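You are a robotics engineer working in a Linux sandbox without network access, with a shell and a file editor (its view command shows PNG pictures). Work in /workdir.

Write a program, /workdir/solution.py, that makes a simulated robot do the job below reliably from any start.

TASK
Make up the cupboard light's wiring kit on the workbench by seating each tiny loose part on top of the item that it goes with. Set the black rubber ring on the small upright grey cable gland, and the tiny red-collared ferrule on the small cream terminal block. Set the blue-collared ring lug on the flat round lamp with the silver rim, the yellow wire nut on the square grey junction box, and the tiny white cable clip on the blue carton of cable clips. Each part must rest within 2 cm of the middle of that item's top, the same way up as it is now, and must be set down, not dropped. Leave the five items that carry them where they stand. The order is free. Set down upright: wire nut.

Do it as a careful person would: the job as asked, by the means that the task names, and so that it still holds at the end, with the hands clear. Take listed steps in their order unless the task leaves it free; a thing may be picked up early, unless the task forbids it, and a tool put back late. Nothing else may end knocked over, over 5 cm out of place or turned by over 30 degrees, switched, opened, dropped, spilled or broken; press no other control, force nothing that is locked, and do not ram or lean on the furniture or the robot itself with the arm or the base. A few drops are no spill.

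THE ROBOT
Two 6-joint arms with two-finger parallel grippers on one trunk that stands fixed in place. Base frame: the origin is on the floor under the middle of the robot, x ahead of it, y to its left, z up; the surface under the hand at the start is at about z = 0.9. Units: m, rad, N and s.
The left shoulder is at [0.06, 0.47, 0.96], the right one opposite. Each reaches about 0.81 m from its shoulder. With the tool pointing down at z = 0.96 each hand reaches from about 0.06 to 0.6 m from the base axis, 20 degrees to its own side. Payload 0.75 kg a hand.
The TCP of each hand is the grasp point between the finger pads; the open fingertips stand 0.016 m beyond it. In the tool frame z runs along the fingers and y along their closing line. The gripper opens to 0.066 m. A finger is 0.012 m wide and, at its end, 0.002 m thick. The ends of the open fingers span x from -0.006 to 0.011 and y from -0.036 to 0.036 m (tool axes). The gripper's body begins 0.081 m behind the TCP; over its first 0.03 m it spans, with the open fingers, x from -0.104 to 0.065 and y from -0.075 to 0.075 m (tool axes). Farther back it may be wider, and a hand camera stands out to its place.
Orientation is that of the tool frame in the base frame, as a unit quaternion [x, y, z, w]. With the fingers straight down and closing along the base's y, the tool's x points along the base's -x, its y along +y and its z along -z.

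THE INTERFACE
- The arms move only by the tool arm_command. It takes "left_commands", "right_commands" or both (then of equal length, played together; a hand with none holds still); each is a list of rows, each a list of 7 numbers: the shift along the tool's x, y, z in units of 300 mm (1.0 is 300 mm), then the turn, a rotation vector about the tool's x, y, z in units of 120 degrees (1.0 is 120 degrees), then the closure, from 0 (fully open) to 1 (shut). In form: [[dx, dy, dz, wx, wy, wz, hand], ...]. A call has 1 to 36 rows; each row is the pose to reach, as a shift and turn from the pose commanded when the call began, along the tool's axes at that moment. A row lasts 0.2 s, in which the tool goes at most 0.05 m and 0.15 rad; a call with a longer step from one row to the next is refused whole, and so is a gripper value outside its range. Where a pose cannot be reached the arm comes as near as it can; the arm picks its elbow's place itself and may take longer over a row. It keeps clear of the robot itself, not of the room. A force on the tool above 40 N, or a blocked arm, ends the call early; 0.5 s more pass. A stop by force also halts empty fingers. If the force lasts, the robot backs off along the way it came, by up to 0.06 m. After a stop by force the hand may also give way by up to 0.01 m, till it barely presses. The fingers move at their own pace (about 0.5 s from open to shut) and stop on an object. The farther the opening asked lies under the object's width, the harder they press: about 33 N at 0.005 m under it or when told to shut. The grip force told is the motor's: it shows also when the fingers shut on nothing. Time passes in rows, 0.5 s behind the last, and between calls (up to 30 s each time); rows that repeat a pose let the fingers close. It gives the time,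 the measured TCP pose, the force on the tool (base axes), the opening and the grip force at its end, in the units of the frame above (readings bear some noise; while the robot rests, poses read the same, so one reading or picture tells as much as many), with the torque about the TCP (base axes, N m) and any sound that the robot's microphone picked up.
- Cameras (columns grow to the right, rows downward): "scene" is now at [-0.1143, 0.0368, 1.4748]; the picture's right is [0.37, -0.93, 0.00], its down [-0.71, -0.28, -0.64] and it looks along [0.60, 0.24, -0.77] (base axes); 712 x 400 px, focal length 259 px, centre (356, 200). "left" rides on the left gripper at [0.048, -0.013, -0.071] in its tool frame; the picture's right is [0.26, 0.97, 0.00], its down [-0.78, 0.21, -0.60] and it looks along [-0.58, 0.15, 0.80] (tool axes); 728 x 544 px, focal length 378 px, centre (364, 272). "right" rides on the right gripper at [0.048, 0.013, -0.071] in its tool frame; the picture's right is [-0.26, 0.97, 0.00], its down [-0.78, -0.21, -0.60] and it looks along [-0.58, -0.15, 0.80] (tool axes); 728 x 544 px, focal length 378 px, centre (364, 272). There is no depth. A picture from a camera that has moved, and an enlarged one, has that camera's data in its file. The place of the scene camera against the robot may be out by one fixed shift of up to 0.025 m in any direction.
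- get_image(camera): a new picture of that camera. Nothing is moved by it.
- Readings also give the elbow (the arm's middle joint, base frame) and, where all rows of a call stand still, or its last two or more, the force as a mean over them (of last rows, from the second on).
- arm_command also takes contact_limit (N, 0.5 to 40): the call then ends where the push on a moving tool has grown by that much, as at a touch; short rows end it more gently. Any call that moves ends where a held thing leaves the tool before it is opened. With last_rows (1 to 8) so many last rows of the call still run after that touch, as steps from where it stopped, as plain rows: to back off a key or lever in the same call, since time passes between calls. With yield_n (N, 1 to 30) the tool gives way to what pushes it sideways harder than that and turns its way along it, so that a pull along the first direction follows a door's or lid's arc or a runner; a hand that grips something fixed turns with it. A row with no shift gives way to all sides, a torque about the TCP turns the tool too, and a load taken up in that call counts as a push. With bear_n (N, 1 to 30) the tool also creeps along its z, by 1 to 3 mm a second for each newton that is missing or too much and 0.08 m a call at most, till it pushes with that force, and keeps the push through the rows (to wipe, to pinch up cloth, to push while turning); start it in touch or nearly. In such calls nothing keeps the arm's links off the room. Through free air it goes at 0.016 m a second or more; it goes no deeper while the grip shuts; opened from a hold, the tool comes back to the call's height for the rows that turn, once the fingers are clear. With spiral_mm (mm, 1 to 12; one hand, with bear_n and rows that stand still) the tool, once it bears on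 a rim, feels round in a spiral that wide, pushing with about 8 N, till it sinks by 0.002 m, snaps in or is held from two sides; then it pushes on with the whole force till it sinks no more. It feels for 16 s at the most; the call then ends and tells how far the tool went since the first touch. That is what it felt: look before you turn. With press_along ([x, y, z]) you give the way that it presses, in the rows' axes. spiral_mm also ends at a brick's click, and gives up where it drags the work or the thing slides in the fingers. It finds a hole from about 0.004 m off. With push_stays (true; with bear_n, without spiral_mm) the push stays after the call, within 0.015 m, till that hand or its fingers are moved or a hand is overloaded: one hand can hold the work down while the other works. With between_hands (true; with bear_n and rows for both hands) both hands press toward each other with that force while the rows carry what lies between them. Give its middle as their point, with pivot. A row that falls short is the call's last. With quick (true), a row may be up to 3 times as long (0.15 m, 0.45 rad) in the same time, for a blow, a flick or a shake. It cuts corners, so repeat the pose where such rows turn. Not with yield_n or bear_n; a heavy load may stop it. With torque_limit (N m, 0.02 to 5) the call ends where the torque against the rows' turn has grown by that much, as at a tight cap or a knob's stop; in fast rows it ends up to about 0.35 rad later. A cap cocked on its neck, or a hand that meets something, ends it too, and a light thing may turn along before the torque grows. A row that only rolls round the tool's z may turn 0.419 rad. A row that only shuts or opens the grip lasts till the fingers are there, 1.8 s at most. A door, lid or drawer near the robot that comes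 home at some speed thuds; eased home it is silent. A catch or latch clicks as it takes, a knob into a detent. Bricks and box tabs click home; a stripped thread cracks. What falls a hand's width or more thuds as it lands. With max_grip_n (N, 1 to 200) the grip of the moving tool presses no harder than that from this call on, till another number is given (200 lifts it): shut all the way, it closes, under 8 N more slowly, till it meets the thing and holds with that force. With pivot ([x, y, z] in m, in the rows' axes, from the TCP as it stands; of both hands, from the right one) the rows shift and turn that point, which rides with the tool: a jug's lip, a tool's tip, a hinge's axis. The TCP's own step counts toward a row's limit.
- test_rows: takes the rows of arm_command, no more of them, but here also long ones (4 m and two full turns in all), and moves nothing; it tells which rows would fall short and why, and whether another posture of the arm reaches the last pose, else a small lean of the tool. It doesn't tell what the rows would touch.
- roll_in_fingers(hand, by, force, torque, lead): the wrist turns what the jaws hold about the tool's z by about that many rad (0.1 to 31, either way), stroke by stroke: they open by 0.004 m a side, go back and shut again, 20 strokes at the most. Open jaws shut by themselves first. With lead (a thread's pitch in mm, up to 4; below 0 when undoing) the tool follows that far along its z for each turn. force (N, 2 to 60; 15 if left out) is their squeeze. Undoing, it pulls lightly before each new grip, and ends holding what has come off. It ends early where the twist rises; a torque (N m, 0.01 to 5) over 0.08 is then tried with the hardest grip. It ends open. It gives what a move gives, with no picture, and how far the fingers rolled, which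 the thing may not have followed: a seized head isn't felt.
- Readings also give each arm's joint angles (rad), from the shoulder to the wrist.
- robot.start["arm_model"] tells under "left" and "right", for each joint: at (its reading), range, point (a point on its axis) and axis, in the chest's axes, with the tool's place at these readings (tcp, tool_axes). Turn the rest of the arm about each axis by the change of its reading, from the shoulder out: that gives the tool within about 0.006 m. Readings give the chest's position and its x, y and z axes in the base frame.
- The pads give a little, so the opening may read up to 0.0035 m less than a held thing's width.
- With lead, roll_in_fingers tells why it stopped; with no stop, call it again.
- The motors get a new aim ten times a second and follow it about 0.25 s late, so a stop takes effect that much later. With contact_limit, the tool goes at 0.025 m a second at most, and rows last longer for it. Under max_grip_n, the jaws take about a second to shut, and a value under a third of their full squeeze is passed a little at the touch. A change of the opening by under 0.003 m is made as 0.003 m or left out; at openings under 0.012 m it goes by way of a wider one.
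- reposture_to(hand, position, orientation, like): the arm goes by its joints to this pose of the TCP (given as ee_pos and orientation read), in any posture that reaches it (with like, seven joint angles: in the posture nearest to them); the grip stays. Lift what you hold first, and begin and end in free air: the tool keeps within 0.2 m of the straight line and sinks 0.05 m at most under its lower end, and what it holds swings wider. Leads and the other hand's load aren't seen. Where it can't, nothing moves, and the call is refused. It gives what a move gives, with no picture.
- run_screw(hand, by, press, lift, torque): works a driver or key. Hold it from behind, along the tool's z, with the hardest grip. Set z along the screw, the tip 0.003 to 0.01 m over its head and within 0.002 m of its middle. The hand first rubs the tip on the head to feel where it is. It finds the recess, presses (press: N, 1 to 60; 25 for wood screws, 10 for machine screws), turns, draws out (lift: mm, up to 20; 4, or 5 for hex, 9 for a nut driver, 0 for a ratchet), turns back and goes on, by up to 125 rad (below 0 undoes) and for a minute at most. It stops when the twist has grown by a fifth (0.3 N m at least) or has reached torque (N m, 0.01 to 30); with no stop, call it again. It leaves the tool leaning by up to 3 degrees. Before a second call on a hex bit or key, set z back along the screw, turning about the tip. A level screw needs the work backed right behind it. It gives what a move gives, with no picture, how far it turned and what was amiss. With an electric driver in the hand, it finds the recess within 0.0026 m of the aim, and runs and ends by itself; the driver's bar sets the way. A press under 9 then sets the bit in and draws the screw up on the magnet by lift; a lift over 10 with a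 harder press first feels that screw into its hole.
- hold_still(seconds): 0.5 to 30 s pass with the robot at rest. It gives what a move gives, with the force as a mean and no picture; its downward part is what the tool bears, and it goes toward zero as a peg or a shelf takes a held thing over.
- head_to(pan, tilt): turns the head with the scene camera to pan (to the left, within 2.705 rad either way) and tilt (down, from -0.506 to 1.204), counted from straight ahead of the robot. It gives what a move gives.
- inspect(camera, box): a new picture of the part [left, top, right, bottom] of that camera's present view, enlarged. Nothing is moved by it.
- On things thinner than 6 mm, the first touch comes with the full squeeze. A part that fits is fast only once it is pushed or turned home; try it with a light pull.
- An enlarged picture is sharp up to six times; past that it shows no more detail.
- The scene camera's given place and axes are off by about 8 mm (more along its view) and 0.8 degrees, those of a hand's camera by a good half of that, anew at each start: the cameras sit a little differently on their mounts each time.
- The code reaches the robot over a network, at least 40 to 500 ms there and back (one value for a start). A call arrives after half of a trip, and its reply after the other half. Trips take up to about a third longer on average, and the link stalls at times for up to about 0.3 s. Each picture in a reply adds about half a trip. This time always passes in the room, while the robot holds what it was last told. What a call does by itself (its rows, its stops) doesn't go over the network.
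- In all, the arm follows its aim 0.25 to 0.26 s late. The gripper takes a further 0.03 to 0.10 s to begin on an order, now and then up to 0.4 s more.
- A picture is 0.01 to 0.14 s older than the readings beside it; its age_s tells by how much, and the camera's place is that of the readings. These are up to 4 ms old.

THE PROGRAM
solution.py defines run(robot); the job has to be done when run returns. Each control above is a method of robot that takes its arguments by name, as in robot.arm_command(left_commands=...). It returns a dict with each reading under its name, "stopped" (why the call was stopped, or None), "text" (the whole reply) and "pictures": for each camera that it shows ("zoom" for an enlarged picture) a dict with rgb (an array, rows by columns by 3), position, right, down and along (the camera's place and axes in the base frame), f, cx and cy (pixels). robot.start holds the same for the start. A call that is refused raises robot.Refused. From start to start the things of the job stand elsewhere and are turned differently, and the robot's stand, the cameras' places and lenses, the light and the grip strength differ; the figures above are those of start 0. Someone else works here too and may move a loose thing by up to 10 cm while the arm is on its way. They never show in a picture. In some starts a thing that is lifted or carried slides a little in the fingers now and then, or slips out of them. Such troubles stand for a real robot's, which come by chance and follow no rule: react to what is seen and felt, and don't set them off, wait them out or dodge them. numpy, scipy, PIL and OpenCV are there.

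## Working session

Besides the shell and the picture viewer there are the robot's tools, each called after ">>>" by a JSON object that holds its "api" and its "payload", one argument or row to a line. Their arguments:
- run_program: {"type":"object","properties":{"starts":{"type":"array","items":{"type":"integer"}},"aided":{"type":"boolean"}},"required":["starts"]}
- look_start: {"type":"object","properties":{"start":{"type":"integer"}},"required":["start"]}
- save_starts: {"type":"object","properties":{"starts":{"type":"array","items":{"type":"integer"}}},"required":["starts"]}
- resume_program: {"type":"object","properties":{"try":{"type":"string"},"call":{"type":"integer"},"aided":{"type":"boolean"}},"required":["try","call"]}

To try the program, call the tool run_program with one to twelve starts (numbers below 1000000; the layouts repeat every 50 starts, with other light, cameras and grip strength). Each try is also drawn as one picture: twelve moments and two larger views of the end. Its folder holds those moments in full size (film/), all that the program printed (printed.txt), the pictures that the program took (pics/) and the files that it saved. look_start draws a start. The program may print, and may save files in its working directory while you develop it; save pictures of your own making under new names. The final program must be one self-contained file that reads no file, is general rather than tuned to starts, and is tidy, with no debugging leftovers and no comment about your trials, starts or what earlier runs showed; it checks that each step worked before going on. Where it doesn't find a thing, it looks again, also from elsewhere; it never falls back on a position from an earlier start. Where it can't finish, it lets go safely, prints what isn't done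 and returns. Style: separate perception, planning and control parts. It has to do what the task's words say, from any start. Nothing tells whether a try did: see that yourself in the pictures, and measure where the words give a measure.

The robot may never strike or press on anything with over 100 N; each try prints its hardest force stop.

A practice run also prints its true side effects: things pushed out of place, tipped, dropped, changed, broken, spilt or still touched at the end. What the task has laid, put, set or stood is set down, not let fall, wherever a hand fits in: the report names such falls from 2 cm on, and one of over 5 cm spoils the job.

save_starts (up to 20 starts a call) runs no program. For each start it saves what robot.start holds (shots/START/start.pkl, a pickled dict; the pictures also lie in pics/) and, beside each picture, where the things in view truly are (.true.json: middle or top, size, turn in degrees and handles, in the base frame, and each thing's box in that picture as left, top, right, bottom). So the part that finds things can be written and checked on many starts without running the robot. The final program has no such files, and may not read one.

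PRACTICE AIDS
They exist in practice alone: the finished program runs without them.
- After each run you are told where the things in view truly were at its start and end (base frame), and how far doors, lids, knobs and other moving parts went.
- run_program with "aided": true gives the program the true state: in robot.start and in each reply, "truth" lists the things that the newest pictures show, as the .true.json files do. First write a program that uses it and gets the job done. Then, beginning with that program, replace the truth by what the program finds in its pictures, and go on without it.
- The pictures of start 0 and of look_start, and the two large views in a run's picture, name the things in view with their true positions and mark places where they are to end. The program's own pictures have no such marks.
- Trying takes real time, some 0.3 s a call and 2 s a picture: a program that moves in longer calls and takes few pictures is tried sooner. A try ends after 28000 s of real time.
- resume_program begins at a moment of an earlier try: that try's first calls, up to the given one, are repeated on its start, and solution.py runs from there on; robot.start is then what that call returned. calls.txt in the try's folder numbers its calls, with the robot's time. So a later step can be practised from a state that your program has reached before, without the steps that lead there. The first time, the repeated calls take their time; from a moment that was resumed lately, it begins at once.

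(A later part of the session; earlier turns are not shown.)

```bash
cd /workdir; cat src/30_plan.py; cat dev/hook.py; cat dev/stress.py; cat dev/build.sh
```

```text
# ======================================================================================
# Planning
# ======================================================================================

DOWN = np.diag([-1.0, 1.0, -1.0])
LEANS = np.radians([0, 10, -10, 18, -18, 25, -25, 32, -32, 39, -39])
ANY_YAW = np.radians(np.arange(0, 360, 15))
RELAY_COST = 1.5            # a transfer that costs more is better made in two
HOVER = 22 * MM             # of the fingertips over a part or a carrier, for the last look
GAPES = (9 * MM, 4.5 * MM)  # between each open finger and the part: as a rule, and in a tight place

# For the left arm; they are mirrored for the right. A calibration pose is x, y, z, yaw and the opening.
CALIBRATION_POSES = ((0.36, 0.25, 1.08, 0.0, 66 * MM), (0.36, 0.15, 1.08, -1.2, 20 * MM), (0.42, 0.2, 1.06, 2.0, 45 * MM),
                     (0.44, 0.35, 1.04, 0.6, 66 * MM), (0.44, 0.25, 1.04, -0.6, 20 * MM), (0.38, 0.1, 1.04, 0.6, 45 * MM))
SWEEP_PLACES = ((0.3, 0.35), (0.44, 0.35), (0.44, 0.2), (0.3, 0.2), (0.27, 0.06), (0.37, 0.11))


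def tool_axes(yaw, lean=0.0):
    """Fingers that point down and lean about their level closing line, away from the camera's side."""
    return turn(Z, yaw) @ turn(Y, -lean) @ DOWN


def hand_points(opening):
    """Points on the hand and on the camera's line of sight, from the middle between the fingertips."""
    fingers = [finger(opening, side, length * MM)[4:] for side in (1, -1) for length in range(0, 80, 8)]
    body = [[x, y, -0.097] for x in np.linspace(-0.108, 0.062, 9) for y in np.linspace(-0.075, 0.075, 8)]
    camera = [[x, y, -0.08] for x in (0.03, 0.065) for y in (-0.03, 0, 0.03)]
    sight = np.linspace(0.2, 1, 5)[:, None] * [0.045, 0, -0.087]
    return np.vstack([*fingers, body, camera, sight])


@dataclass
class Stance:
    """How a hand stands at a part or over a carrier."""
    side: str
    yaw: float
    lean: float
    opening: float
    q: np.ndarray = None
    cost: float = 0.0

    @property
    def tool(self):
        return tool_axes(self.yaw, self.lean)

    def tip(self, foot, gap=0.0):
        """Where the fingertips' middle is when their lowest stretch is beside a foot point, or this far over it."""
        slant = np.sin(self.lean)
        return foot + turn(Z, self.yaw) @ [7 * MM * slant, 0, 5 * MM * abs(slant) + gap]

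    def viewpoint(self, point, distance):
        """Where the fingertips' middle is when the camera sees a point clear of the fingers."""
        return point - self.tool @ [18 * MM, 0, distance]


@dataclass
class Transfer:
    take: Stance
    put: Stance
    goal: np.ndarray
    cost: float


class Planner:
    def __init__(self, world):
        self.world = world

    def joints(self, side, tip, tool, near=None):
        """Joint angles that truly give this pose, or None if it is out of easy reach."""
        chain = self.world.chains[side]
        if near is None:
            near = np.array([0, 0.3, 1.2, 0, 1.5, 0])
            now, wanted = chain.pose(near)[0] - chain.shoulder, tip - 0.2 * tool[:, 2] - chain.shoulder
            if norm(wanted) > 0.62:
                return None
            near[0] = wrap(np.arctan2(wanted[1], wanted[0]) - np.arctan2(now[1], now[0])) * chain.axes[0, 2]
            _, axes, joint_axes, _ = chain.frames(near)
            near[5] = turn_vector(tool @ axes.T) @ joint_axes[5]
        q = chain.solve(tip, tool, near, lambda q: self.world.frame(side, q))
        if q is None or q[2] < 0.4 or (q < chain.range[:, 0] + 0.04).any() or (q > chain.range[:, 1] - 0.04).any():
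            return None
        return q

    def posture(self, side, x, y, z, yaw=0.0):
        """Joint angles for a pose given for the left arm, mirrored for the right; yaw counts from the arm's heading."""
        mirror = 1 if side == 'left' else -1
        tip = np.array([x, mirror * y, z])
        heading = tip - self.world.chains[side].shoulder
        q = self.joints(side, tip, tool_axes(np.arctan2(heading[1], heading[0]) + mirror * yaw))
        if q is None:
            raise Trouble('the pose is out of reach')
        return q

    def raised(self, side, tip, tool, near):
        """Joint angles for a pose in the air, which is drawn towards the shoulder as far as need be."""
        inwards = (self.world.chains[side].shoulder - tip) * [1, 1, 0]
        for share in np.arange(0, 0.3, 0.015):
            q = self.joints(side, tip + share * inwards, tool, near)
            if q is not None and q[2] > min(near[2], 1.0) - 0.15:
                return q
        return near

    def obstacles(self, but=()):
        """The outline and the top of each known thing."""
        return [(hull(spot.pose.place(thing.points)[:, :2]), spot.pose.foot[2] + thing.height)
                for thing, spot in self.world.now.items() if thing not in but]

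    def clearance(self, points, obstacles):
        return min([np.maximum(outside(shape, points[:, :2]), points[:, 2] - top).min() for shape, top in obstacles],
                   default=1.0)

    def stances(self, side, lean, part, foot, yaws):
        """The stances for a part at a foot point that are within reach and clear of the other things."""
        obstacles, stances = self.obstacles([part, self.world.support(foot)]), []
        hands = [(part.width + 2 * gape, hand_points(part.width + 2 * gape)) for gape in GAPES]
        for yaw in yaws:
            for tight, (opening, hand) in enumerate(hands):
                stance = Stance(side, yaw, lean, opening)
                points = stance.tip(foot) + hand @ stance.tool.T
                room = min(self.clearance(points, obstacles), points[hand[:, 2] < -0.075, 2].min() - BENCH_Z - 12 * MM)
                if room > 4 * MM:
                    break
            stance.q = self.joints(side, stance.tip(foot), stance.tool) if room > MM else None
            if stance.q is not None and self.joints(side, stance.tip(foot, HOVER), stance.tool, stance.q) is not None:
                elbow, roll = stance.q[[2, 5]]
                stance.cost = (4 * max(0, 1.1 - elbow) ** 2 + lean ** 2 + 0.02 * roll ** 2 + 2 * max(0, abs(roll) - 2.6)
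                               + 2 * max(0, 1 - room / (18 * MM)) ** 2 + 0.7 * tight)
                stances.append(stance)
        return stances

    def transfer(self, part, foot, take_yaws, goal, put_yaws):
        """The best way to take a part at a foot point and to set it down at a goal with the same hand and lean."""
        best, on_block = Transfer(None, None, goal, np.inf), self.world.support(goal) is BLOCK
        for lean, side in product(LEANS, SIDES):
            takes = self.stances(side, lean, part, foot, take_yaws) if 2 * lean ** 2 < best.cost else []
            puts = self.stances(side, lean, part, goal, put_yaws) if takes else []
            for take, put in product(takes, puts):
                cost = take.cost + put.cost + 0.03 * abs(take.q[5] - put.q[5])
                if on_block:
                    cost += 0.3 * np.sin(put.yaw - self.world.pose(BLOCK).yaw) ** 2
                if cost < best.cost:
                    best = Transfer(take, put, goal, cost)
        return best

    def free_spots(self, near, part):
        """Points of the bench amid the known things that keep well clear of them, the nearest to a point first."""
        feet = np.array([spot.pose.foot for spot in self.world.spots])
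        spots = np.array(list(product(*(np.arange(feet[:, i].min() + 10 * MM, feet[:, i].max(), 25 * MM) for i in (0, 1)),
                                      [BENCH_Z])))
        for shape, _ in self.obstacles([part]):
            spots = spots[outside(shape, spots[:, :2]) > 35 * MM]
        return sorted(spots, key=lambda spot: norm(spot - near))

    def asides(self, side, q, part, lean):
        """Stances and free spots at which a hand can set down the part that it holds, the nearest first."""
        for spot in self.free_spots(self.world.frame(side, q)[0], part)[:40:2]:
            stances = self.stances(side, lean, part, spot, ANY_YAW)
            if stances:
                yield min(stances, key=lambda stance: stance.cost + 0.1 * abs(stance.q[5] - q[5])), spot

    def next_move(self, part):
        """The transfer of a part to its carrier or, if that is awkward, to a free spot from which it is easy."""
        for thing in (part, CARRIER[part]):
            if thing not in self.world.now:
                raise Lost(thing, 'is not found')
        pose, goal = self.world.pose(part), self.world.top(CARRIER[part])
        across = lambda yaw: [yaw, yaw + np.pi] if part.symmetry else ANY_YAW
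        best = self.transfer(part, pose.foot, across(pose.yaw), goal, ANY_YAW)
        if best.cost > RELAY_COST:
            for spot in self.free_spots(np.array([0.3, 0.0, BENCH_Z]), part)[:8]:
                second = self.transfer(part, spot, ANY_YAW, goal, ANY_YAW)
                if second.cost < RELAY_COST:
                    first = self.transfer(part, pose.foot, across(pose.yaw), spot, across(second.take.yaw))
                    first.cost += second.cost + RELAY_COST / 2
                    best = min(best, first, key=lambda transfer: transfer.cost)
        if best.take is None:
            raise Trouble(f'the {part.name} is out of reach')
        return best

    def line(self, side, q, tip, tool):
        """Joint angles along a straight way to a near pose."""
        start, axes = self.world.frame(side, q)
        twist, path = turn_vector(tool @ axes.T), [q]
        for share in np.linspace(0, 1, 2 + int(norm(tip - start) / (15 * MM)))[1:]:
            path.append(self.joints(side, start + share * (tip - start), turn(twist, share) @ axes, path[-1]))
            if path[-1] is None:
                raise Trouble('the pose is out of reach')
        return path[1:]

    def lift(self, points, obstacles, margin):
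        """How far these points must rise to keep a margin from all obstacles."""
        return max([0.0] + [top + margin - points[outside(shape, points[:, :2]) < margin, 2].min(initial=np.inf)
                            for shape, top in obstacles])

    def above(self, stance, tip, body):
        """Joint angles that hold the hand as in a stance at a point, or higher if its body has no room there."""
        lift = self.lift(tip + body @ stance.tool.T, self.obstacles(), 4 * MM)
        return self.raised(stance.side, tip + lift * Z, stance.tool, stance.q)

    def route(self, side, start, end, body, held):
        """Joint angles along a way between two postures that rises over whatever stands between them.

        A part is carried low, unless a carrier has gone missing and may be anywhere.
        """
        height = 35 * MM if held and all(map(self.world.pose, CARRIER.values())) else 80 * MM
        count = 2 + int(abs(end - start)[:5].max() / 0.04 + abs(end - start)[5] / 0.15)
        postures = np.linspace(start, end, count)
        tips, tools = self.world.frame(side, postures)
        obstacles, lifts = self.obstacles(), np.zeros(count)
        for i, (tip, tool) in enumerate(zip(tips, tools)):
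            points = tip + body @ tool.T
            away = min(norm(tip - tips[0]), norm(tip - tips[-1]))
            lifts[i] = max(self.lift(points, obstacles, 15 * MM), BENCH_Z + min(20 * MM + away, height) - points[:, 2].min())
        way = np.append(0, np.cumsum(norm(np.diff(tips, axis=0))))
        lifts = (lifts - 0.8 * abs(way[:, None] - way)).max(1)
        return [self.raised(side, tip + lift * Z, tool, q) if lift > 0 else q
                for q, tip, tool, lift in zip(postures, tips, tools, lifts)] + [end]




# ---------------------------------------------------------------- development hook
import pickle as _pk, traceback as _tb, time as _time, builtins as _bi
np.set_printoptions(precision=1, suppress=True, linewidth=200)
_FAULTS = []
_LOG = []; _LINES = []; _FINDS = []; _STATE = dict(call=0, t=0, truth={})
_SHORT={'grommet':'ring','cable gland':'gland','wire ferrule':'ferrule','three way terminal strip':'block','ring lug':'lug','cupboard downlight':'lamp','wire nut':'nut','surface junction box':'box','six millimetre cable clip':'clip','cable clip box':'carton'}
def debug(*a):
    _LINES.append('[%d %.0fs] ' % (_STATE['call'], _STATE['t']) + ' '.join('%.2f' % x if isinstance(x, (float, np.floating)) else str(x) for x in a))
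def print(*a): debug('PRINT', *a); _bi.print(*a)
class _Spy:
    def __init__(s, robot): s.r = robot; s.start = robot.start; s.Refused = robot.Refused
    def __getattr__(s, name):
        f = getattr(s.r, name)
        def call(**kw):
            if name == 'arm_command' and _STATE.pop('stop', None): kw['contact_limit'] = 0.5
            r = f(**kw); _STATE['call'] += 1; _STATE['t'] = r.get('t', _STATE['t'])
            keep = {k: v for k, v in r.items() if k not in ('pictures', 'truth', 'text')}
            keep['pictures'] = {k: {a: b for a, b in p.items() if a != 'rgb'} for k, p in r.get('pictures', {}).items()}
            T = {_SHORT[t['name']]: t for t in r.get('truth', []) if t['name'] in _SHORT}; keep['truth'] = T
            ch = []
            for n, t in T.items():
                o = _STATE['truth'].get(n); v = (*t['centre'], t['yaw'], t['tilt'])
                if o and (max(abs(a - b) for a, b in zip(o[:3], v[:3])) > 0.0011 or abs(o[3] - v[3]) > 2 or abs(o[4] - v[4]) > 2): ch.append('%s %s' % (n, ' '.join('%g' % x for x in v)))
                _STATE['truth'][n] = v
            if ch: debug('    truth:', '; '.join(ch))
            if r.get('stopped'): debug('STOP', r['stopped'])
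            e = dict(name=name, call=_STATE['call'], r=keep, kw={k: v for k, v in kw.items() if 'commands' not in k})
            if r.get('pictures') and 'job' in _STATE:
                j = _STATE['job']; a = j.arms.get(kw.get('camera')) if hasattr(j, 'arms') else None
                e.update(errors={k: v.copy() for k, v in j.world.errors.items()}, mounts={k: v.__dict__ for k, v in j.world.mounts.items()},
                         now={t.name: (sp.pose.foot, sp.pose.yaw) for t, sp in j.world.now.items()})
                if a: e.update(q=a.q, opening=a.opening, held=a.held and a.held.name, load=a.load)
            _LOG.append(e)
            return r
        return call
def _wrap(owner, name):
    def deco(g):
        f = getattr(owner, name) if owner else globals()[name]
        w = lambda *a, **k: g(f, *a, **k)
        setattr(owner, name, w) if owner else globals().__setitem__(name, w)
    return deco
def _fault(kind, thing):
    key = kind + ':' + thing.name.split()[-1]
    if key in _FAULTS: _FAULTS.remove(key); debug('FAULT', key); return True
@_wrap(Arm, 'follow')
def _(f, s, path, speed):
    if s.held and speed == QUICK and len(path) > 3:
        if _fault('drop', s.held):
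            f(s, path[:len(path) // 2], speed); s.closure = 0.55; s.send([s.command]); s.closure = 1.0; s.send([s.command] * 6); return False
        if _fault('stop', s.held): _STATE['stop'] = True
    q0, c0, w0 = s.q, s.command, s.ways
    r = f(s, path, speed)
    _LOG.append(dict(name='follow', side=s.side, q0=q0, c0=c0, w0=w0, qt=np.array(path[-1]), q=s.q, c=s.command, w=s.ways, speed=speed, n=len(path), done=r, call=_STATE['call']))
    return r
@_wrap(Job, '__init__')
def _(f, s, robot): f(s, robot); _STATE['job'] = s
@_wrap(Job, 'take')
def _(f, s, arm, part, stance):
    f(s, arm, part, stance)
    carrier = CARRIER.get(part)
    if carrier and _fault('moved', carrier):
        pose = s.world.pose(carrier); s.world.set(carrier, Pose(pose.foot + [-0.045, 0.03, 0], pose.yaw))
@_wrap(Planner, 'next_move')
def _(f, s, part):
    m = f(s, part)
    debug('PART' if s.world.support(m.goal) else 'RELAY', part.name, round(m.cost, 2), *['%s%d q%.1f' % (t.side[0], round(np.degrees(t.lean)), t.q[2]) for t in (m.take, m.put)])
    return m
@_wrap(None, 'fit_mount')
def _(f, *a): r = f(*a); debug('mount', r[1]); return r
@_wrap(Arm, 'touch_down')
def _(f, s, tip, tool):
    f(s, tip, tool); _STATE['tip'] = tip; debug('PT' if s.held else 'T', (s.pose[0] - tip) / MM)
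@_wrap(Arm, 'ease_off')
def _(f, s):
    if _PICS: _STATE['job'].lookout.hand_shot(s)
    f(s); debug('E', (s.pose[0] - _STATE['tip']) / MM)
@_wrap(Arm, 'grip')
def _(f, s, *a):
    try: f(s, *a)
    finally: debug('G', s.opening / MM)
    if _PICS: _STATE['job'].lookout.hand_shot(s)
@_wrap(None, 'recognise')
def _(f, view, thing, *a):
    r = f(view, thing, *a); _FINDS.append((_STATE['call'], thing.name, (r.quality, r.shown, r.pose.foot, r.pose.yaw))); return r
@_wrap(Job, 'survey')
def _(f, s):
    r = f(s); debug('survey unseen', [t.name for t in THINGS if t not in r], 'missing', [t.name for t in THINGS if t not in s.world.now]); return r
@_wrap(World, 'set')
def _(f, s, thing, pose): f(s, thing, pose); debug('    set', thing.name, pose.foot / MM)
_PICS = False
_run = run
def run(robot):
    t0 = _time.process_time()
    try: _run(_Spy(robot))
    except Exception: _LINES.append(_tb.format_exc()); _bi.print(_tb.format_exc()[-500:])
    finally:
        debug('end cpu', _time.process_time() - t0)
        open('debug.txt', 'w').write('\n'.join(_LINES) + '\n')
        _pk.dump(dict(start={k: v for k, v in robot.start.items() if k != 'pictures'}, log=_LOG, finds=_FINDS), open('log.pkl', 'wb'))

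# ---- stress test: one part to and fro
_RNG = np.random.default_rng(int(_time.time()))
@_wrap(Arm, 'ease_off')
def _(f, s):
    v = _RNG.choice(_VARIANTS); debug('VARIANT', v)
    if v == 'ease': f(s)
    if v == 'two': held = s.held; s.open(held.width + 6.5 * MM); s.held = held
def _stress(s):
    s.attempt(s.survey, times=3)
    def away(part):
        pose = s.world.pose(part)
        spots = s.planner.free_spots(np.zeros(3), part)
        for _ in range(12):
            spot = spots[_RNG.integers(len(spots))]
            if abs(spot[1] - pose.foot[1]) > 0.25 or spot[0] < 0.3 or spot[0] > 0.5: continue
            yaws = [pose.yaw, pose.yaw + np.pi] if part.symmetry else ANY_YAW
            move = s.planner.transfer(part, pose.foot, yaws, spot, _RNG.choice(ANY_YAW, 3))
            if move.cost < 1.6: break
        else: raise Trouble('no spot')
        debug('AWAY', part.name, round(move.cost, 2), *['%s%d q%.1f' % (t.side[0], round(np.degrees(t.lean)), t.q[2]) for t in (move.take, move.put)])
        arm = s.ready(move.take.side); s.take(arm, part, move.take); s.put(arm, move.put, spot)
    for i in range(_CYCLES):
        part = _PARTS[(i // 2) % len(_PARTS)]
        if not s.attempt(away if s.world.seated(part) else s.seat, part):
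            s.attempt(s.clear_hands, times=3); s.attempt(s.survey, times=3)
Job.work = _stress
#!/bin/sh
# build.sh [extra python line]
cd /workdir && cat src/*.py dev/hook.py > solution.py && echo "$1" >> solution.py && python -c "import solution"
```

```bash
cd /workdir; cat src/10_percep.py
```

```text
# ======================================================================================
# Perception
# ======================================================================================

@dataclass
class Camera:
    position: np.ndarray
    axes: np.ndarray        # columns: the picture's right, its down, the line of sight
    f: float
    centre: np.ndarray

    @classmethod
    def of(cls, picture):
        axes = np.array([picture[key] for key in ('right', 'down', 'along')]).T
        return cls(np.array(picture['position'], float), Rotation.from_matrix(axes).as_matrix(),
                   picture['f'], np.array([picture['cx'], picture['cy']]) - 0.5)

    def at(self, position, axes):
        return Camera(position, axes, self.f, self.centre)

    def depth(self, points):
        return (points - self.position) @ self.axes[:, 2]

    def project(self, points):
        local = (points - self.position) @ self.axes
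        return self.centre + self.f * local[..., :2] / np.maximum(local[..., 2:], 5 * MM)

    def lift(self, pixels, z):
        """Where the rays through these pixels meet the level z."""
        flat = (pixels - self.centre) / self.f
        rays = flat @ self.axes[:, :2].T + self.axes[:, 2]
        return self.position + rays * ((z - self.position[2]) / rays[..., 2])[..., None]


@dataclass
class Pose:
    """Where a thing stands: the middle of its underside, and its turn about the vertical."""
    foot: np.ndarray
    yaw: float = 0.0

    def place(self, points):
        return self.foot + points @ turn(Z, self.yaw).T


def ramp(value, zero, one):
    return np.clip((value - zero) / (one - zero), 0, 1)


def sample(image, pixels):
    """Bilinear values of an image at an array of pixels."""
    flat = pixels.reshape(1, -1, 2).astype(np.float32)
    values = cv2.remap(image, flat, None, cv2.INTER_LINEAR, borderMode=cv2.BORDER_REPLICATE)
    return values.reshape(pixels.shape[:-1] + image.shape[2:])


def hull(pixels):
    return cv2.convexHull(pixels.astype(np.float32))[:, 0].astype(float)


def paint(canvas, pixels, value):
    corners = np.round(np.clip(hull(pixels), -1e4, 1e4) * 16).astype(np.int32)
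    cv2.fillConvexPoly(canvas, corners, value, shift=4)


def outline(corners, count):
    """Evenly spread points on a convex polygon, and its outward normals there."""
    sides = np.roll(corners, -1, 0) - corners
    ends = np.cumsum(norm(sides))
    along = (np.arange(count) + 0.5) * ends[-1] / count
    index = np.searchsorted(ends, along)
    way = sides[index] / norm(sides[index])[:, None]
    return corners[index] + sides[index] - way * (ends[index] - along)[:, None], way[:, ::-1] * [1, -1]


def outside(corners, points):
    """How far the points lie outside a convex polygon; below zero if they lie in it."""
    normals = (np.roll(corners, -1, 0) - corners)[:, ::-1] * [1, -1]
    normals /= norm(normals)[:, None]
    return ((points[:, None] - corners) * normals).sum(-1).max(1)


class View:
    """A picture, with its colours told against the bench's wood, which takes out light and colour cast."""

    def __init__(self, rgb, camera, hidden=()):
        self.rgb, self.camera = rgb, camera
        self.visible = np.ones(rgb.shape[:2], np.float32)
        self.visible[[0, 1, -2, -1]] = self.visible[:, [0, 1, -2, -1]] = 0
        self.visible = self.without(hidden).visible
        log = np.log(cv2.GaussianBlur(rgb.astype(np.float32), (0, 0), 0.8) + 8)
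        red, yellow, light = log[..., 0] - log[..., 1], log[..., 1] - log[..., 2], log.mean(2)
        wood = (red > 0.08) & (yellow > 0.2) & (light > 4) & (self.visible > 0)
        wood = wood if wood.mean() > 0.01 else light > 0
        red, yellow, light = (channel - np.median(channel[wood]) for channel in (red, yellow, light))
        self.tones = np.dstack([red, yellow, 0.5 * light])
        grey = -(red + yellow)
        self.colours = {
            'pale': ramp(grey, 0.14, 0.3) * ramp(grey, 0.85, 0.65) * ramp(light, -0.9, -0.6),
            'wood': ramp(abs(grey), 0.25, 0.15) * ramp(light, -1.2, -0.8),
            'blue': ramp(grey, 0.55, 0.8),
            'red': ramp(red - yellow, 0.2, 0.4) * ramp(grey, 0.3, 0.1),
            'yellow': ramp(yellow - red, 0.25, 0.5),
            'dark': ramp(light, -0.3, -0.6),
            'black': ramp(light, -0.4, -0.65) * ramp(grey - 0.3 * light, 0.35, 0.55) * ramp(grey, 0.8, 0.65)}
        self.colours['metal'] = np.maximum(self.colours['pale'], ramp(light, -0.45, -0.8))

    def without(self, bodies):
        """The same view with these convex bodies (arrays of corners) left out."""
        view = copy.copy(self)
        view.visible = self.visible.copy()
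        for points in bodies:
            if self.camera.depth(points).max() > 10 * MM:
                paint(view.visible, self.camera.project(points), 0)
        return view

    def band(self, image, points, inner, outer):
        """An image's visible values between two scaled outlines of a convex body; zero if hardly any is visible."""
        rim = outline(hull(self.camera.project(points)), 60)[0]
        pixels = rim.mean(0) + np.linspace(inner, outer, 8)[:, None, None] * (rim - rim.mean(0))
        visible = sample(self.visible, pixels) > 0.5
        return sample(image, pixels)[visible] if visible.mean() > 0.1 else np.zeros(1)

    def steps(self, image, pixels, normals, offsets):
        """How an image changes inwards across each pixel, at each offset along its normal."""
        line = pixels[:, None] + normals[:, None] * offsets[:, None]
        return sample(image, line - 1.2 * normals[:, None]) - sample(image, line + 1.2 * normals[:, None])


@dataclass
class Find:
    pose: Pose
    quality: float          # from 0 to 1, of what is in view
    shown: float = 1.0      # the share that is in view

    @property
    def likelihood(self):
        """For telling whether a thing is still there: half of it is enough."""
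        return self.quality * ramp(self.shown, 0, 0.5)

    @property
    def certainty(self):
        """For telling where a thing is: most of it has to show."""
        return self.quality * ramp(self.shown, 0, 0.8) ** 2


def match_colours(view, thing, middle, reach, count):
    """The poses within reach of a point at which the thing's colours fit best, with their fit."""
    eye, level = view.camera.position, middle[2] + thing.face_z
    cell = min(thing.radius / 12, 0.6 * MM + thing.radius / 25)
    if min(eye[2] - middle[2] - thing.height, view.camera.depth(middle)) < 20 * MM:
        return []

    def flatten(points):
        return (eye + (points - eye) * ((level - eye[2]) / (points[:, 2] - eye[2]))[:, None] - middle)[:, :2] / cell

    turns = int(round(thing.symmetry / np.radians(12)))
    yaws = np.arange(turns) * thing.symmetry / turns if turns else [0.0]
    drawn = [[flatten(Pose(middle, yaw).place(p.points)) for p in thing.patches] for yaw in yaws]
    half = int(max(abs(points).max() for patches in drawn for points in patches)) + 6
    span = np.ceil(np.broadcast_to(reach, 2) / cell).astype(int)
    grid = np.stack(np.meshgrid(*(np.arange(-n - half, n + half + 1) * cell for n in span), [thing.face_z]), -1)[:, :, 0]
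    pixels = view.camera.project(middle + grid).astype(np.float32)
    seen = cv2.remap(view.visible, pixels, None, cv2.INTER_LINEAR)
    colours = sorted({p.colour for p in thing.patches if p.colour})
    maps = {c: (cv2.remap(view.colours[c], pixels, None, cv2.INTER_LINEAR) - 0.4) * seen for c in colours}
    weights = {c: 2 if c == thing.colour else 0.6 if c == 'metal' else 1 for c in colours}

    fits = []
    for patches in drawn:
        labels = np.zeros((2 * half + 1,) * 2, np.uint8)
        for patch, points in zip(thing.patches, patches):
            paint(labels, points + half, 2 + colours.index(patch.colour) if patch.colour else 1)
        gap = cv2.distanceTransform((labels == 0).astype(np.uint8), cv2.DIST_L2, 3)
        around = (gap > 0.5) & (gap < 4)
        fit = 0
        for label, colour in enumerate(colours, 2):
            template = (labels == label) / max(1, (labels == label).sum()) - around / around.sum()
            fit = fit + weights[colour] * cv2.matchTemplate(maps[colour], template.astype(np.float32), cv2.TM_CCORR)
        fits.append(fit / sum(weights.values()))
    best, which = np.max(fits, 0), np.argmax(fits, 0)

    found = []
    for _ in range(count):
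        _, fit, _, (i, j) = cv2.minMaxLoc(best)
        if fit < 0.15:
            break
        found.append(Find(Pose(middle + np.append(([i, j] - span) * cell, 0), yaws[which[j, i]]), fit))
        cv2.circle(best, (i, j), int(thing.radius / cell), 0, -1)
    return found


def edge_points(view, thing, pose):
    """Points on the thing's visible outlines: pixels, normals, levels, patches, and the share that is in view."""
    patches = thing.patches
    if thing.width:
        patches = sorted(patches, key=lambda p: -round(norm(pose.place(p.points).mean(0) - view.camera.position), 4))
    hulls = [hull(view.camera.project(pose.place(p.points))) for p in patches]
    lengths = [cv2.arcLength(corners.astype(np.float32), True) * p.edged for corners, p in zip(hulls, patches)]
    rows = []
    for index, (patch, corners) in enumerate(zip(patches, hulls)):
        if patch.edged:
            pixels, normals = outline(corners, int(120 * lengths[index] / sum(lengths)) + 1)
            free = np.ones(len(pixels), bool)
            for later in hulls[index + 1:]:
                free &= outside(later, pixels) > 1.0
            marks = [pose.foot[2] + patch.points[:, 2].mean(), patch.colour == thing.colour]
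            rows.append(np.column_stack([pixels, normals, np.tile(marks, (len(pixels), 1))])[free])
    rows = np.vstack(rows)
    shown = sample(view.visible, rows[:, :2]) > 0.99
    return rows[shown, :2], rows[shown, 2:4], rows[shown, 4], rows[shown, 5], shown.mean()


def fit_edges(view, thing, pose):
    """Moves the pose till the thing's outlines lie on the picture's edges, and tells how well they then do."""
    camera, level = view.camera, pose.foot[2]
    depth = camera.depth(pose.foot)
    size = camera.f * thing.radius / depth
    stay = np.array([0.01, 0.01, 0.05 / depth ** 2, 0.01])
    for share in (0.2, 0.15, 0.1, 0.06, 0.04, 0.03):
        pixels, normals, levels, coloured, shown = edge_points(view, thing, pose)
        if shown < 0.3:
            return Find(pose, 0.0, shown)
        reach = 1.2 + share * min(size, 80)
        offsets = np.linspace(-reach, reach, 25)
        steps = norm(view.steps(view.tones, pixels, normals, offsets))
        pulls = np.minimum(steps, 0.3 + 0.2 * steps)
        if thing.vivid:
            pulls += 0.5 * coloured[:, None] * np.maximum(view.steps(view.colours[thing.colour], pixels, normals, offsets), 0)
        weights = (pulls * np.exp(-(offsets / reach) ** 2)) ** 6 + 1e-30
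        shifts = weights @ offsets / weights.sum(1)
        strength = ramp(steps[:, abs(offsets) <= reach / 2 + 1e-9].max(1), 0.04, 0.12)
        worth = np.where(coloured, 1.0, 0.3 if thing.vivid else 1.0)

        points = camera.lift(pixels, levels)
        ways = [X * MM, Y * MM, Z * MM, np.cross(Z, points - pose.foot) * MM / thing.radius * (thing.symmetry > 0)]
        slopes = np.column_stack([((camera.project(points + way) - pixels) * normals).sum(1) for way in ways])
        back = np.array([0, 0, (level - pose.foot[2]) / MM, 0])
        move = np.zeros(4)
        for _ in range(4):
            trust = worth * (strength + 0.02) / (1 + ((shifts - slopes @ move) / (reach / 3)) ** 2)
            move = np.linalg.solve(slopes.T * trust @ slopes + np.diag(stay), slopes.T * trust @ shifts + stay * back)
        pose = Pose(pose.foot + move[:3] * MM, pose.yaw + move[3] * MM / thing.radius)

    filled = view.band(view.colours[thing.colour], pose.place(thing.face), 0.6, 0.85).mean()
    misfit = abs(pose.foot[2] - level) / (camera.position[2] - level)
    return Find(pose, np.average(strength, weights=worth) * ramp(filled, 0.15, 0.65) * ramp(misfit, 0.2, 0.06), shown)


def search(view, thing, middle, reach):
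    """The likely places of a thing that stands on the level of a point and within reach of it."""
    finds = []
    for rough in match_colours(view, thing, middle, reach, 4):
        for close in match_colours(view, thing, rough.pose.foot, 0.6 * thing.radius, 1):
            found = fit_edges(view, thing, close.pose)
            found.quality *= ramp(close.quality, 0, 0.5 if thing.vivid else 0.65)
            if middle[2] == BENCH_Z:
                found.quality *= ramp(view.band(view.colours['wood'], found.pose.place(thing.points), 1.1, 1.5).mean(), 0.1, 0.6)
            finds.append(found)
    return finds


def recognise(view, thing, pose, reach):
    """The best fit of a thing at about the pose that it is known to have."""
    starts = [match.pose for match in match_colours(view, thing, pose.foot, reach, 1)]
    if thing.symmetry:
        starts += [Pose(start.foot, pose.yaw) for start in starts if abs(wrap(start.yaw - pose.yaw, thing.symmetry)) > 0.15]
    finds = [fit_edges(view, thing, start) for start in (*starts, pose)]
    return max(finds, key=lambda found: found.likelihood - 0.03 * (found is finds[-1]))


def blots_out_print(view, thing, pose):
    """Whether a white thing stands on a white, printed face: ink runs up to its outline, but none shows inside it."""
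    inside, around = (view.band(view.tones[..., 2], pose.place(thing.points), *scales) for scales in ((0.3, 0.8), (1.2, 2)))
    ink = np.percentile(inside, 70) - 0.25
    return (inside < ink).mean() < 0.7 * (around < ink).mean()


def fit_mount(mount, shots):
    """A hand camera's true place against the fingertips, from the fingers' outlines in (picture, opening) shots."""
    images = [cv2.GaussianBlur(rgb[..., 0].astype(np.float32), (0, 0), 0.7) for rgb, _ in shots]
    wedges = [(image, finger(opening, side, 40 * MM)) for image, (_, opening) in zip(images, shots) for side in (1, -1)]
    spread = np.repeat([5 * MM, 0.006], 3)

    def camera(change):
        return mount.at(mount.position + change[:3], turn(change[3:]) @ mount.axes)

    def edges(image, corners, reach):
        pixels, normals = outline(hull(corners), 150)
        near = norm(pixels - corners[:4].mean(0)) < 110
        pixels, normals, offsets = pixels[near], normals[near, None], np.linspace(-reach, reach, 61)
        line = pixels[:, None] + normals * offsets[:, None]
        steps = sample(image, line + normals) - sample(image, line - normals)
        weights = (np.maximum(steps, 0) ** 4 + 1e-9) * (abs(offsets - offsets[steps.argmax(1), None]) < 2)
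        return (pixels + normals[:, 0] * (weights @ offsets / weights.sum(1))[:, None])[steps.max(1) > 12]

    def misses(change):
        return np.concatenate([outside(hull(camera(change).project(points)), pixels)
                               for (_, points), pixels in zip(wedges, measured)])

    change = np.zeros(6)
    for reach in (45, 30, 15, 8, 4, 2):
        measured = [edges(image, camera(change).project(points), reach) for image, points in wedges]
        change = least_squares(lambda c: np.append(0.3 * misses(c), 0.5 * c / spread), change,
                               loss='soft_l1', f_scale=0.1 * reach, x_scale=spread).x
    return camera(change), (abs(misses(change)) < 0.7).sum() / len(wedges)
```

```bash
cd /workdir; cat src/20_calib.py src/25_lookout.py; cat dev/t16.py; cat dev/verdict.py; cat dev/dbg.sh
```

```text
# ======================================================================================
# Calibration
# ======================================================================================

SEATED = 12 * MM            # from the middle of a carrier's top


@dataclass
class Spot:
    """A place where a thing has stood for some time."""
    pose: Pose
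    sightings: list = field(default_factory=list)


@dataclass
class Sighting:
    source: str
    q: np.ndarray           # the arm's joint angles; None for the scene camera
    point: np.ndarray       # the middle of the thing's face, in the frame that the camera rides on
    height: float           # of that face over the thing's foot
    weights: np.ndarray     # turns a miss into standard deviations: across the line of sight, and along it


class World:
    """Where the things and the hands truly are: the best fit to all sightings and touches so far.

    An arm errs by an offset at each joint, by sag under its weight and by a small shift and turn of
    its hand; the scene camera by a shift and a turn.
    """
    ARM_SPREAD = np.array([0.02, 0.02, 0.02, 0.03, 0.03, 0.04] + [0.02] * 4 + [1.5 * MM] * 3 + [0.004] * 3)
    SCENE_SPREAD = np.array([20 * MM] * 3 + [0.015] * 3)

    def __init__(self, chains):
        self.chains = chains
        self.spreads = {'left': self.ARM_SPREAD, 'right': self.ARM_SPREAD, 'scene': self.SCENE_SPREAD}
        self.errors = {source: np.zeros_like(spread) for source, spread in self.spreads.items()}
        self.mounts = {}
        self.spots, self.now = [], {}
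        self.touches = {side: [] for side in SIDES}

    def frame(self, source, q, errors=None):
        """The true place and axes of a hand at these joint angles, or of the scene camera."""
        errors = self.errors[source] if errors is None else errors
        if source == 'scene':
            return self.mounts['head'].position + errors[:3], turn(errors[3:]) @ self.mounts['head'].axes
        chain = self.chains[source]
        tip, tool = chain.pose(q + errors[:6] + chain.loads(q) * np.r_[0, errors[6:10], 0])
        return tip + tool @ errors[10:13], tool @ turn(errors[13:])

    def camera(self, source, q, lens):
        position, axes = self.frame(source, q)
        mount = self.mounts[source]
        return lens.at(position + axes @ mount.position, axes @ mount.axes)

    def pose(self, thing):
        return self.now[thing].pose if thing in self.now else None

    def top(self, thing):
        return self.pose(thing).foot + thing.height * Z

    def support(self, point):
        """The carrier on whose top a point lies, if any."""
        for carrier in CARRIER.values():
            if carrier in self.now:
                offset = point - self.top(carrier)
                if abs(offset[2]) < MM and norm(offset) < carrier.radius:
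                    return carrier
        return None

    def seated(self, part):
        pose, carrier = self.pose(part), CARRIER[part]
        return bool(pose) and self.support(pose.foot) is carrier and norm(pose.foot - self.top(carrier)) < SEATED

    def sighting(self, source, q, thing, pose):
        position, axes = self.frame(source, q)
        point = (pose.foot + thing.face_z * Z - position) @ axes
        ray = point - self.mounts[source].position
        across = 0.2 * MM + 0.002 * norm(ray) + 0.015 * thing.radius
        along = norm(ray) * (0.01 + 0.1 * norm(ray) + 0.3 * MM / thing.radius)
        lengthwise = np.outer(ray, ray) / (ray @ ray)
        return Sighting(source, q, point, thing.face_z, (np.eye(3) - lengthwise) / across + lengthwise / along)

    def set(self, thing, pose):
        self.now[thing] = Spot(pose)
        self.spots.append(self.now[thing])

    def forget(self, thing):
        self.now.pop(thing, None)

    def refit(self):
        spots = [spot for spot in self.spots if spot.sightings]
        levels = np.array([spot.pose.foot[2] for spot in spots])
        sources = list(self.errors)
        cuts = np.cumsum([len(self.errors[source]) for source in sources])
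        spread = np.concatenate([self.spreads[source] for source in sources])
        tables = {}
        for source in sources:
            rows = [(i, s.q, s.point, s.height, s.weights)
                    for i, spot in enumerate(spots) for s in spot.sightings if s.source == source]
            if rows:
                tables[source] = [np.array(column) for column in zip(*rows)]

        def misses(values):
            *errors, places = np.split(values, cuts)
            feet = np.column_stack([places.reshape(-1, 2), levels])
            result = [np.empty(0)]
            for source, error in zip(sources, errors):
                if source in tables:
                    index, q, point, height, weights = tables[source]
                    position, axes = self.frame(source, q, error)
                    miss = ((feet[index] + height[:, None] * Z - position)[:, None] @ axes)[:, 0] - point
                    result.append((weights @ miss[..., None]).ravel())
                if self.touches.get(source):
                    q, opening, level = (np.array(column) for column in zip(*self.touches[source]))
                    result.append((lowest(*self.frame(source, q, error), opening) - level) / (0.4 * MM))
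            result = np.concatenate(result)
            return np.append(result / (1 + (result / 2) ** 2) ** 0.3, values[:len(spread)] / spread)

        start = np.concatenate([self.errors[source] for source in sources] + [spot.pose.foot[:2] for spot in spots])
        scale = np.append(spread, np.full(2 * len(spots), 10 * MM))
        *errors, places = np.split(least_squares(misses, start, x_scale=scale, ftol=1e-4, max_nfev=30).x, cuts)
        self.errors = dict(zip(sources, errors))
        for spot, place, level in zip(spots, places.reshape(-1, 2), levels):
            spot.pose = Pose(np.append(place, level), spot.pose.yaw)


def lowest(tip, tool, opening):
    """The level of the lowest corner of the fingertips."""
    return tip[..., 2] - 5 * MM * abs(tool[..., 2, 0]) - (opening / 2 + MM) * abs(tool[..., 2, 1])


@dataclass
class Shot:
    """A picture, and how the robot stood when it was taken."""
    source: str
    picture: dict
    q: np.ndarray = None
    hidden: tuple = ()      # the fingers and what they hold, from the middle between the fingertips


class Lookout:
    """Takes pictures and keeps the world up to date with what they show."""
    EXPECTED, UNEXPECTED = 0.5, 0.65        # how good a find must be where a thing is known to be, and elsewhere

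    def __init__(self, robot, world):
        self.robot, self.world = robot, world

    def scene_shots(self):
        """Three enlarged pictures that cover the work area, each with the middle of its part of the bench."""
        if 'head' not in self.world.mounts:
            self.robot.head_to(pan=0.0, tilt=0.8)
        whole = Camera.of(self.robot.get_image(camera='scene')['pictures']['scene'])
        self.world.mounts.setdefault('head', whole)
        self.world.mounts.setdefault('scene', whole.at(np.zeros(3), np.eye(3)))
        shots = []
        for y in (0.3, 0.0, -0.3):
            middle = np.array([0.41, y, BENCH_Z])
            pixels = whole.project(middle + slab(400, 400, 0, 60))
            box = np.r_[np.maximum(pixels.min(0), 0), np.minimum(pixels.max(0), 2 * whole.centre)].astype(int)
            shots.append((Shot('scene', self.robot.inspect(camera='scene', box=box.tolist())['pictures']['zoom']), middle))
        return shots

    def hand_shot(self, arm):
        picture = self.robot.get_image(camera=arm.side)['pictures'][arm.side]
        hidden = [finger(arm.opening - MM, side, 75 * MM) * [1.15, 1.03, 1] + MM * Z for side in (1, -1)]
        return Shot(arm.side, picture, arm.q, hidden + ([arm.load] if arm.held else []))

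    def find_mount(self, shots, openings):
        """Enters a hand camera's place against the fingertips into the world, if these pictures tell it."""
        side, camera = shots[0].source, Camera.of(shots[0].picture)
        tip, tool = self.world.chains[side].pose(shots[0].q)
        told = camera.at((camera.position - tip) @ tool, tool.T @ camera.axes)
        mount, support = fit_mount(told, [(shot.picture['rgb'], opening) for shot, opening in zip(shots, openings)])
        if support > 28:
            self.world.mounts[side] = mount
        return side in self.world.mounts

    def view(self, shot):
        origin, axes = self.world.frame(shot.source, shot.q)
        camera = self.world.camera(shot.source, shot.q, Camera.of(shot.picture))
        return View(shot.picture['rgb'], camera, [origin + points @ axes.T for points in shot.hidden])

    def uncovered(self, view, thing, foot):
        """The view without the other things, but for the one that a thing at this point would stand on."""
        others = [other for other in self.world.now if other not in (thing, self.world.support(foot))]
        return view.without([self.world.pose(other).place(other.points + MM * np.sign(other.points)) for other in others])

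    def note(self, shot, camera, thing, pose, level, calibrated=True):
        """Enters a find into the world; a thing that is far from its known place has been moved."""
        face = camera.lift(camera.project(pose.foot + thing.face_z * Z), level + thing.face_z)
        standing, known = Pose(face - thing.face_z * Z, pose.yaw), self.world.pose(thing)
        slack = 3 * MM + 0.025 * camera.depth(face) if calibrated else np.inf
        if known is None or norm(known.foot - standing.foot) > slack:
            self.world.set(thing, standing)
        self.world.now[thing].sightings.append(self.world.sighting(shot.source, shot.q, thing, pose))
        if camera.depth(face) < 0.2:
            self.world.pose(thing).yaw = pose.yaw

    def confirm(self, shot, reach=12 * MM, calibrated=True):
        """The known things that a picture shows near their places."""
        view, seen = self.view(shot), set()
        covered = [CARRIER[part] for part in (RING, FERRULE) if self.world.seated(part)]
        for thing, spot in list(self.world.now.items()):
            pose, distance = spot.pose, norm(spot.pose.foot - view.camera.position)
            if thing is CLIP and pose.foot[2] > BENCH_Z:
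                if distance < 0.16 and blots_out_print(view, thing, pose):
                    seen.add(thing)
            elif thing not in covered and (shot.source == 'scene' or distance < 0.4):
                found = recognise(self.uncovered(view, thing, pose.foot), thing, pose, reach)
                if found.likelihood > self.EXPECTED and norm((found.pose.foot - pose.foot)[:2]) < 2 * reach:
                    seen.add(thing)
                    if found.certainty > self.UNEXPECTED:
                        self.note(shot, view.camera, thing, found.pose, pose.foot[2], calibrated)
        self.world.refit()
        return seen

    def discover(self, things, areas, reach):
        """Looks for things all over (shot, middle) areas of the bench, and for parts on the carriers too."""
        views = [(shot, self.view(shot), middle) for shot, middle in areas]
        for thing in things:
            bearers = {CARRIER[thing], LAMP, BOX, CARTON} & set(self.world.now) if thing.vivid else []
            tops = [(self.world.top(carrier), carrier.radius) for carrier in bearers]
            finds = [(found.certainty, shot, view.camera, found.pose, place[2]) for shot, view, middle in views
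                     for place, span in [(middle, reach), *tops] for found in search(self.uncovered(view, thing, place), thing, place, span)
                     if place is middle or norm(found.pose.foot - place) < span]
            certainty, shot, camera, pose, level = max(finds, key=lambda row: row[0], default=[0] * 5)
            if certainty > self.UNEXPECTED:
                self.note(shot, camera, thing, pose, level)
        self.world.refit()

    def expect(self, arm, thing, where, reach=12 * MM):
        if thing not in self.confirm(self.hand_shot(arm), reach):
            raise Lost(thing, f'is not {where}')

    def is_bare(self, arm, point):
        view = self.view(self.hand_shot(arm))
        return view.band(view.colours['wood'], point + upright(25, 0), 0, 1).mean() > 0.85


# stress statistics: rolls at grip and at release, carrier shifts
import sys,glob,pickle,re,numpy as np,collections
part,carrier=sys.argv[2],sys.argv[3]
S=collections.defaultdict(list); grips=[]
for d in sorted(glob.glob('/workdir/runs/'+sys.argv[1])):
    L={e['call']:e for e in pickle.load(open(d+'/log.pkl','rb'))['log'] if 'r' in e}
    def T(c,n,back=True):
        for k in (range(c,0,-1) if back else range(c,c+30)):
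            if k in L and n in L[k]['r']['truth']: return L[k]['r']['truth'][n]
    lines=[re.match(r'\[(\d+) \d+s\] (.*)',l) for l in open(d+'/debug.txt')]; lines=[(int(m[1]),m[2]) for m in lines if m]
    for i,(c,l) in enumerate(lines):
        if l.startswith(('PART','AWAY','RELAY')): cur=l
        if l.startswith('PRINT'): print(d[-9:],c,l)
        if l.startswith('T '): tl=l
        if l.startswith('PT '): pt=l
        if l.startswith('G '):
            a,b=T(c-1,part),T(c+1,part); r=abs(a['tilt']-b['tilt']); grips.append((float(l[2:]),r))
            if r>6: print(d[-9:],c,'GRIP roll',r,l,tl,cur)
        if l.startswith('VARIANT'):
            e=next(k for k in range(c+1,c+30) if L[k]['name']=='get_image')
            a,b=T(c,part),T(e,part); ca,cb=T(c,carrier),T(e,carrier); on=cur.startswith('PART')
            r=abs(a['tilt']-b['tilt']); mv=np.linalg.norm(np.array(ca['centre'])-cb['centre'])*1000; pm=np.linalg.norm((np.array(a['centre'])-b['centre'])[:2])*1000
            S[(l[8:],on)].append((r,mv,pm,abs(ca['yaw']-cb['yaw'])))
            if r>6: print(d[-9:],c,'RELEASE roll',r,l,pt,cur)
for k,v in sorted(S.items()):
    v=np.array(v); print(k,len(v),'rolls',(v[:,0]>20).sum(),'carrier shift mean %.1f max %.1f'%(v[:,1].mean(),v[:,1].max()),'turn max',v[:,3].max(),'part shift mean %.1f max %.1f'%(v[:,2].mean(),v[:,2].max()))
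g=np.array(grips); print('grips',len(g),'rolls',(g[:,1]>6).sum(),'opening',np.percentile(g[:,0],[0,5,50,95,100]))
import sys, glob, pickle, numpy as np
PAIRS=dict(ferrule='block',ring='gland',lug='lamp',nut='box',clip='carton')
for d in sorted(glob.glob('/workdir/runs/'+sys.argv[1])):
    L=pickle.load(open(d+'/log.pkl','rb'))
    last={}; first={}; when={}
    for e in L['log']:
        for n,t in e.get('r',{}).get('truth',{}).items():
            last[n]=t; first.setdefault(n,t); when[n]=e['call']
    out=[]
    for p,c in PAIRS.items():
        if p in last and c in last:
            a,b=np.array(last[p]['centre']),np.array(last[c]['centre'])
            mv=np.linalg.norm(b-np.array(first[c]['centre']))*1000
            out.append('%s %.0f dz%.0f t%.0f mv%.0f'%(p,np.linalg.norm((a-b)[:2])*1000,(a-b)[2]*1000,last[p]['tilt'],mv))
        else: out.append(p+' ?')
    print(d.split('/')[-1],' | '.join(out))
#!/bin/sh
# dbg.sh run : short digest of a try
for d in /workdir/runs/$1; do echo "== $d"; grep -v -E "truth:|    set|mount" $d/debug.txt | sed -E 's/^\[([0-9]+) [0-9]+s\]/\1/; s/ +/ /g' | tr '\n' '|' | sed -E 's/\|([0-9]+ (PART [a-z]|RELAY|PRINT|end))/\n\1/g'; echo; done
```

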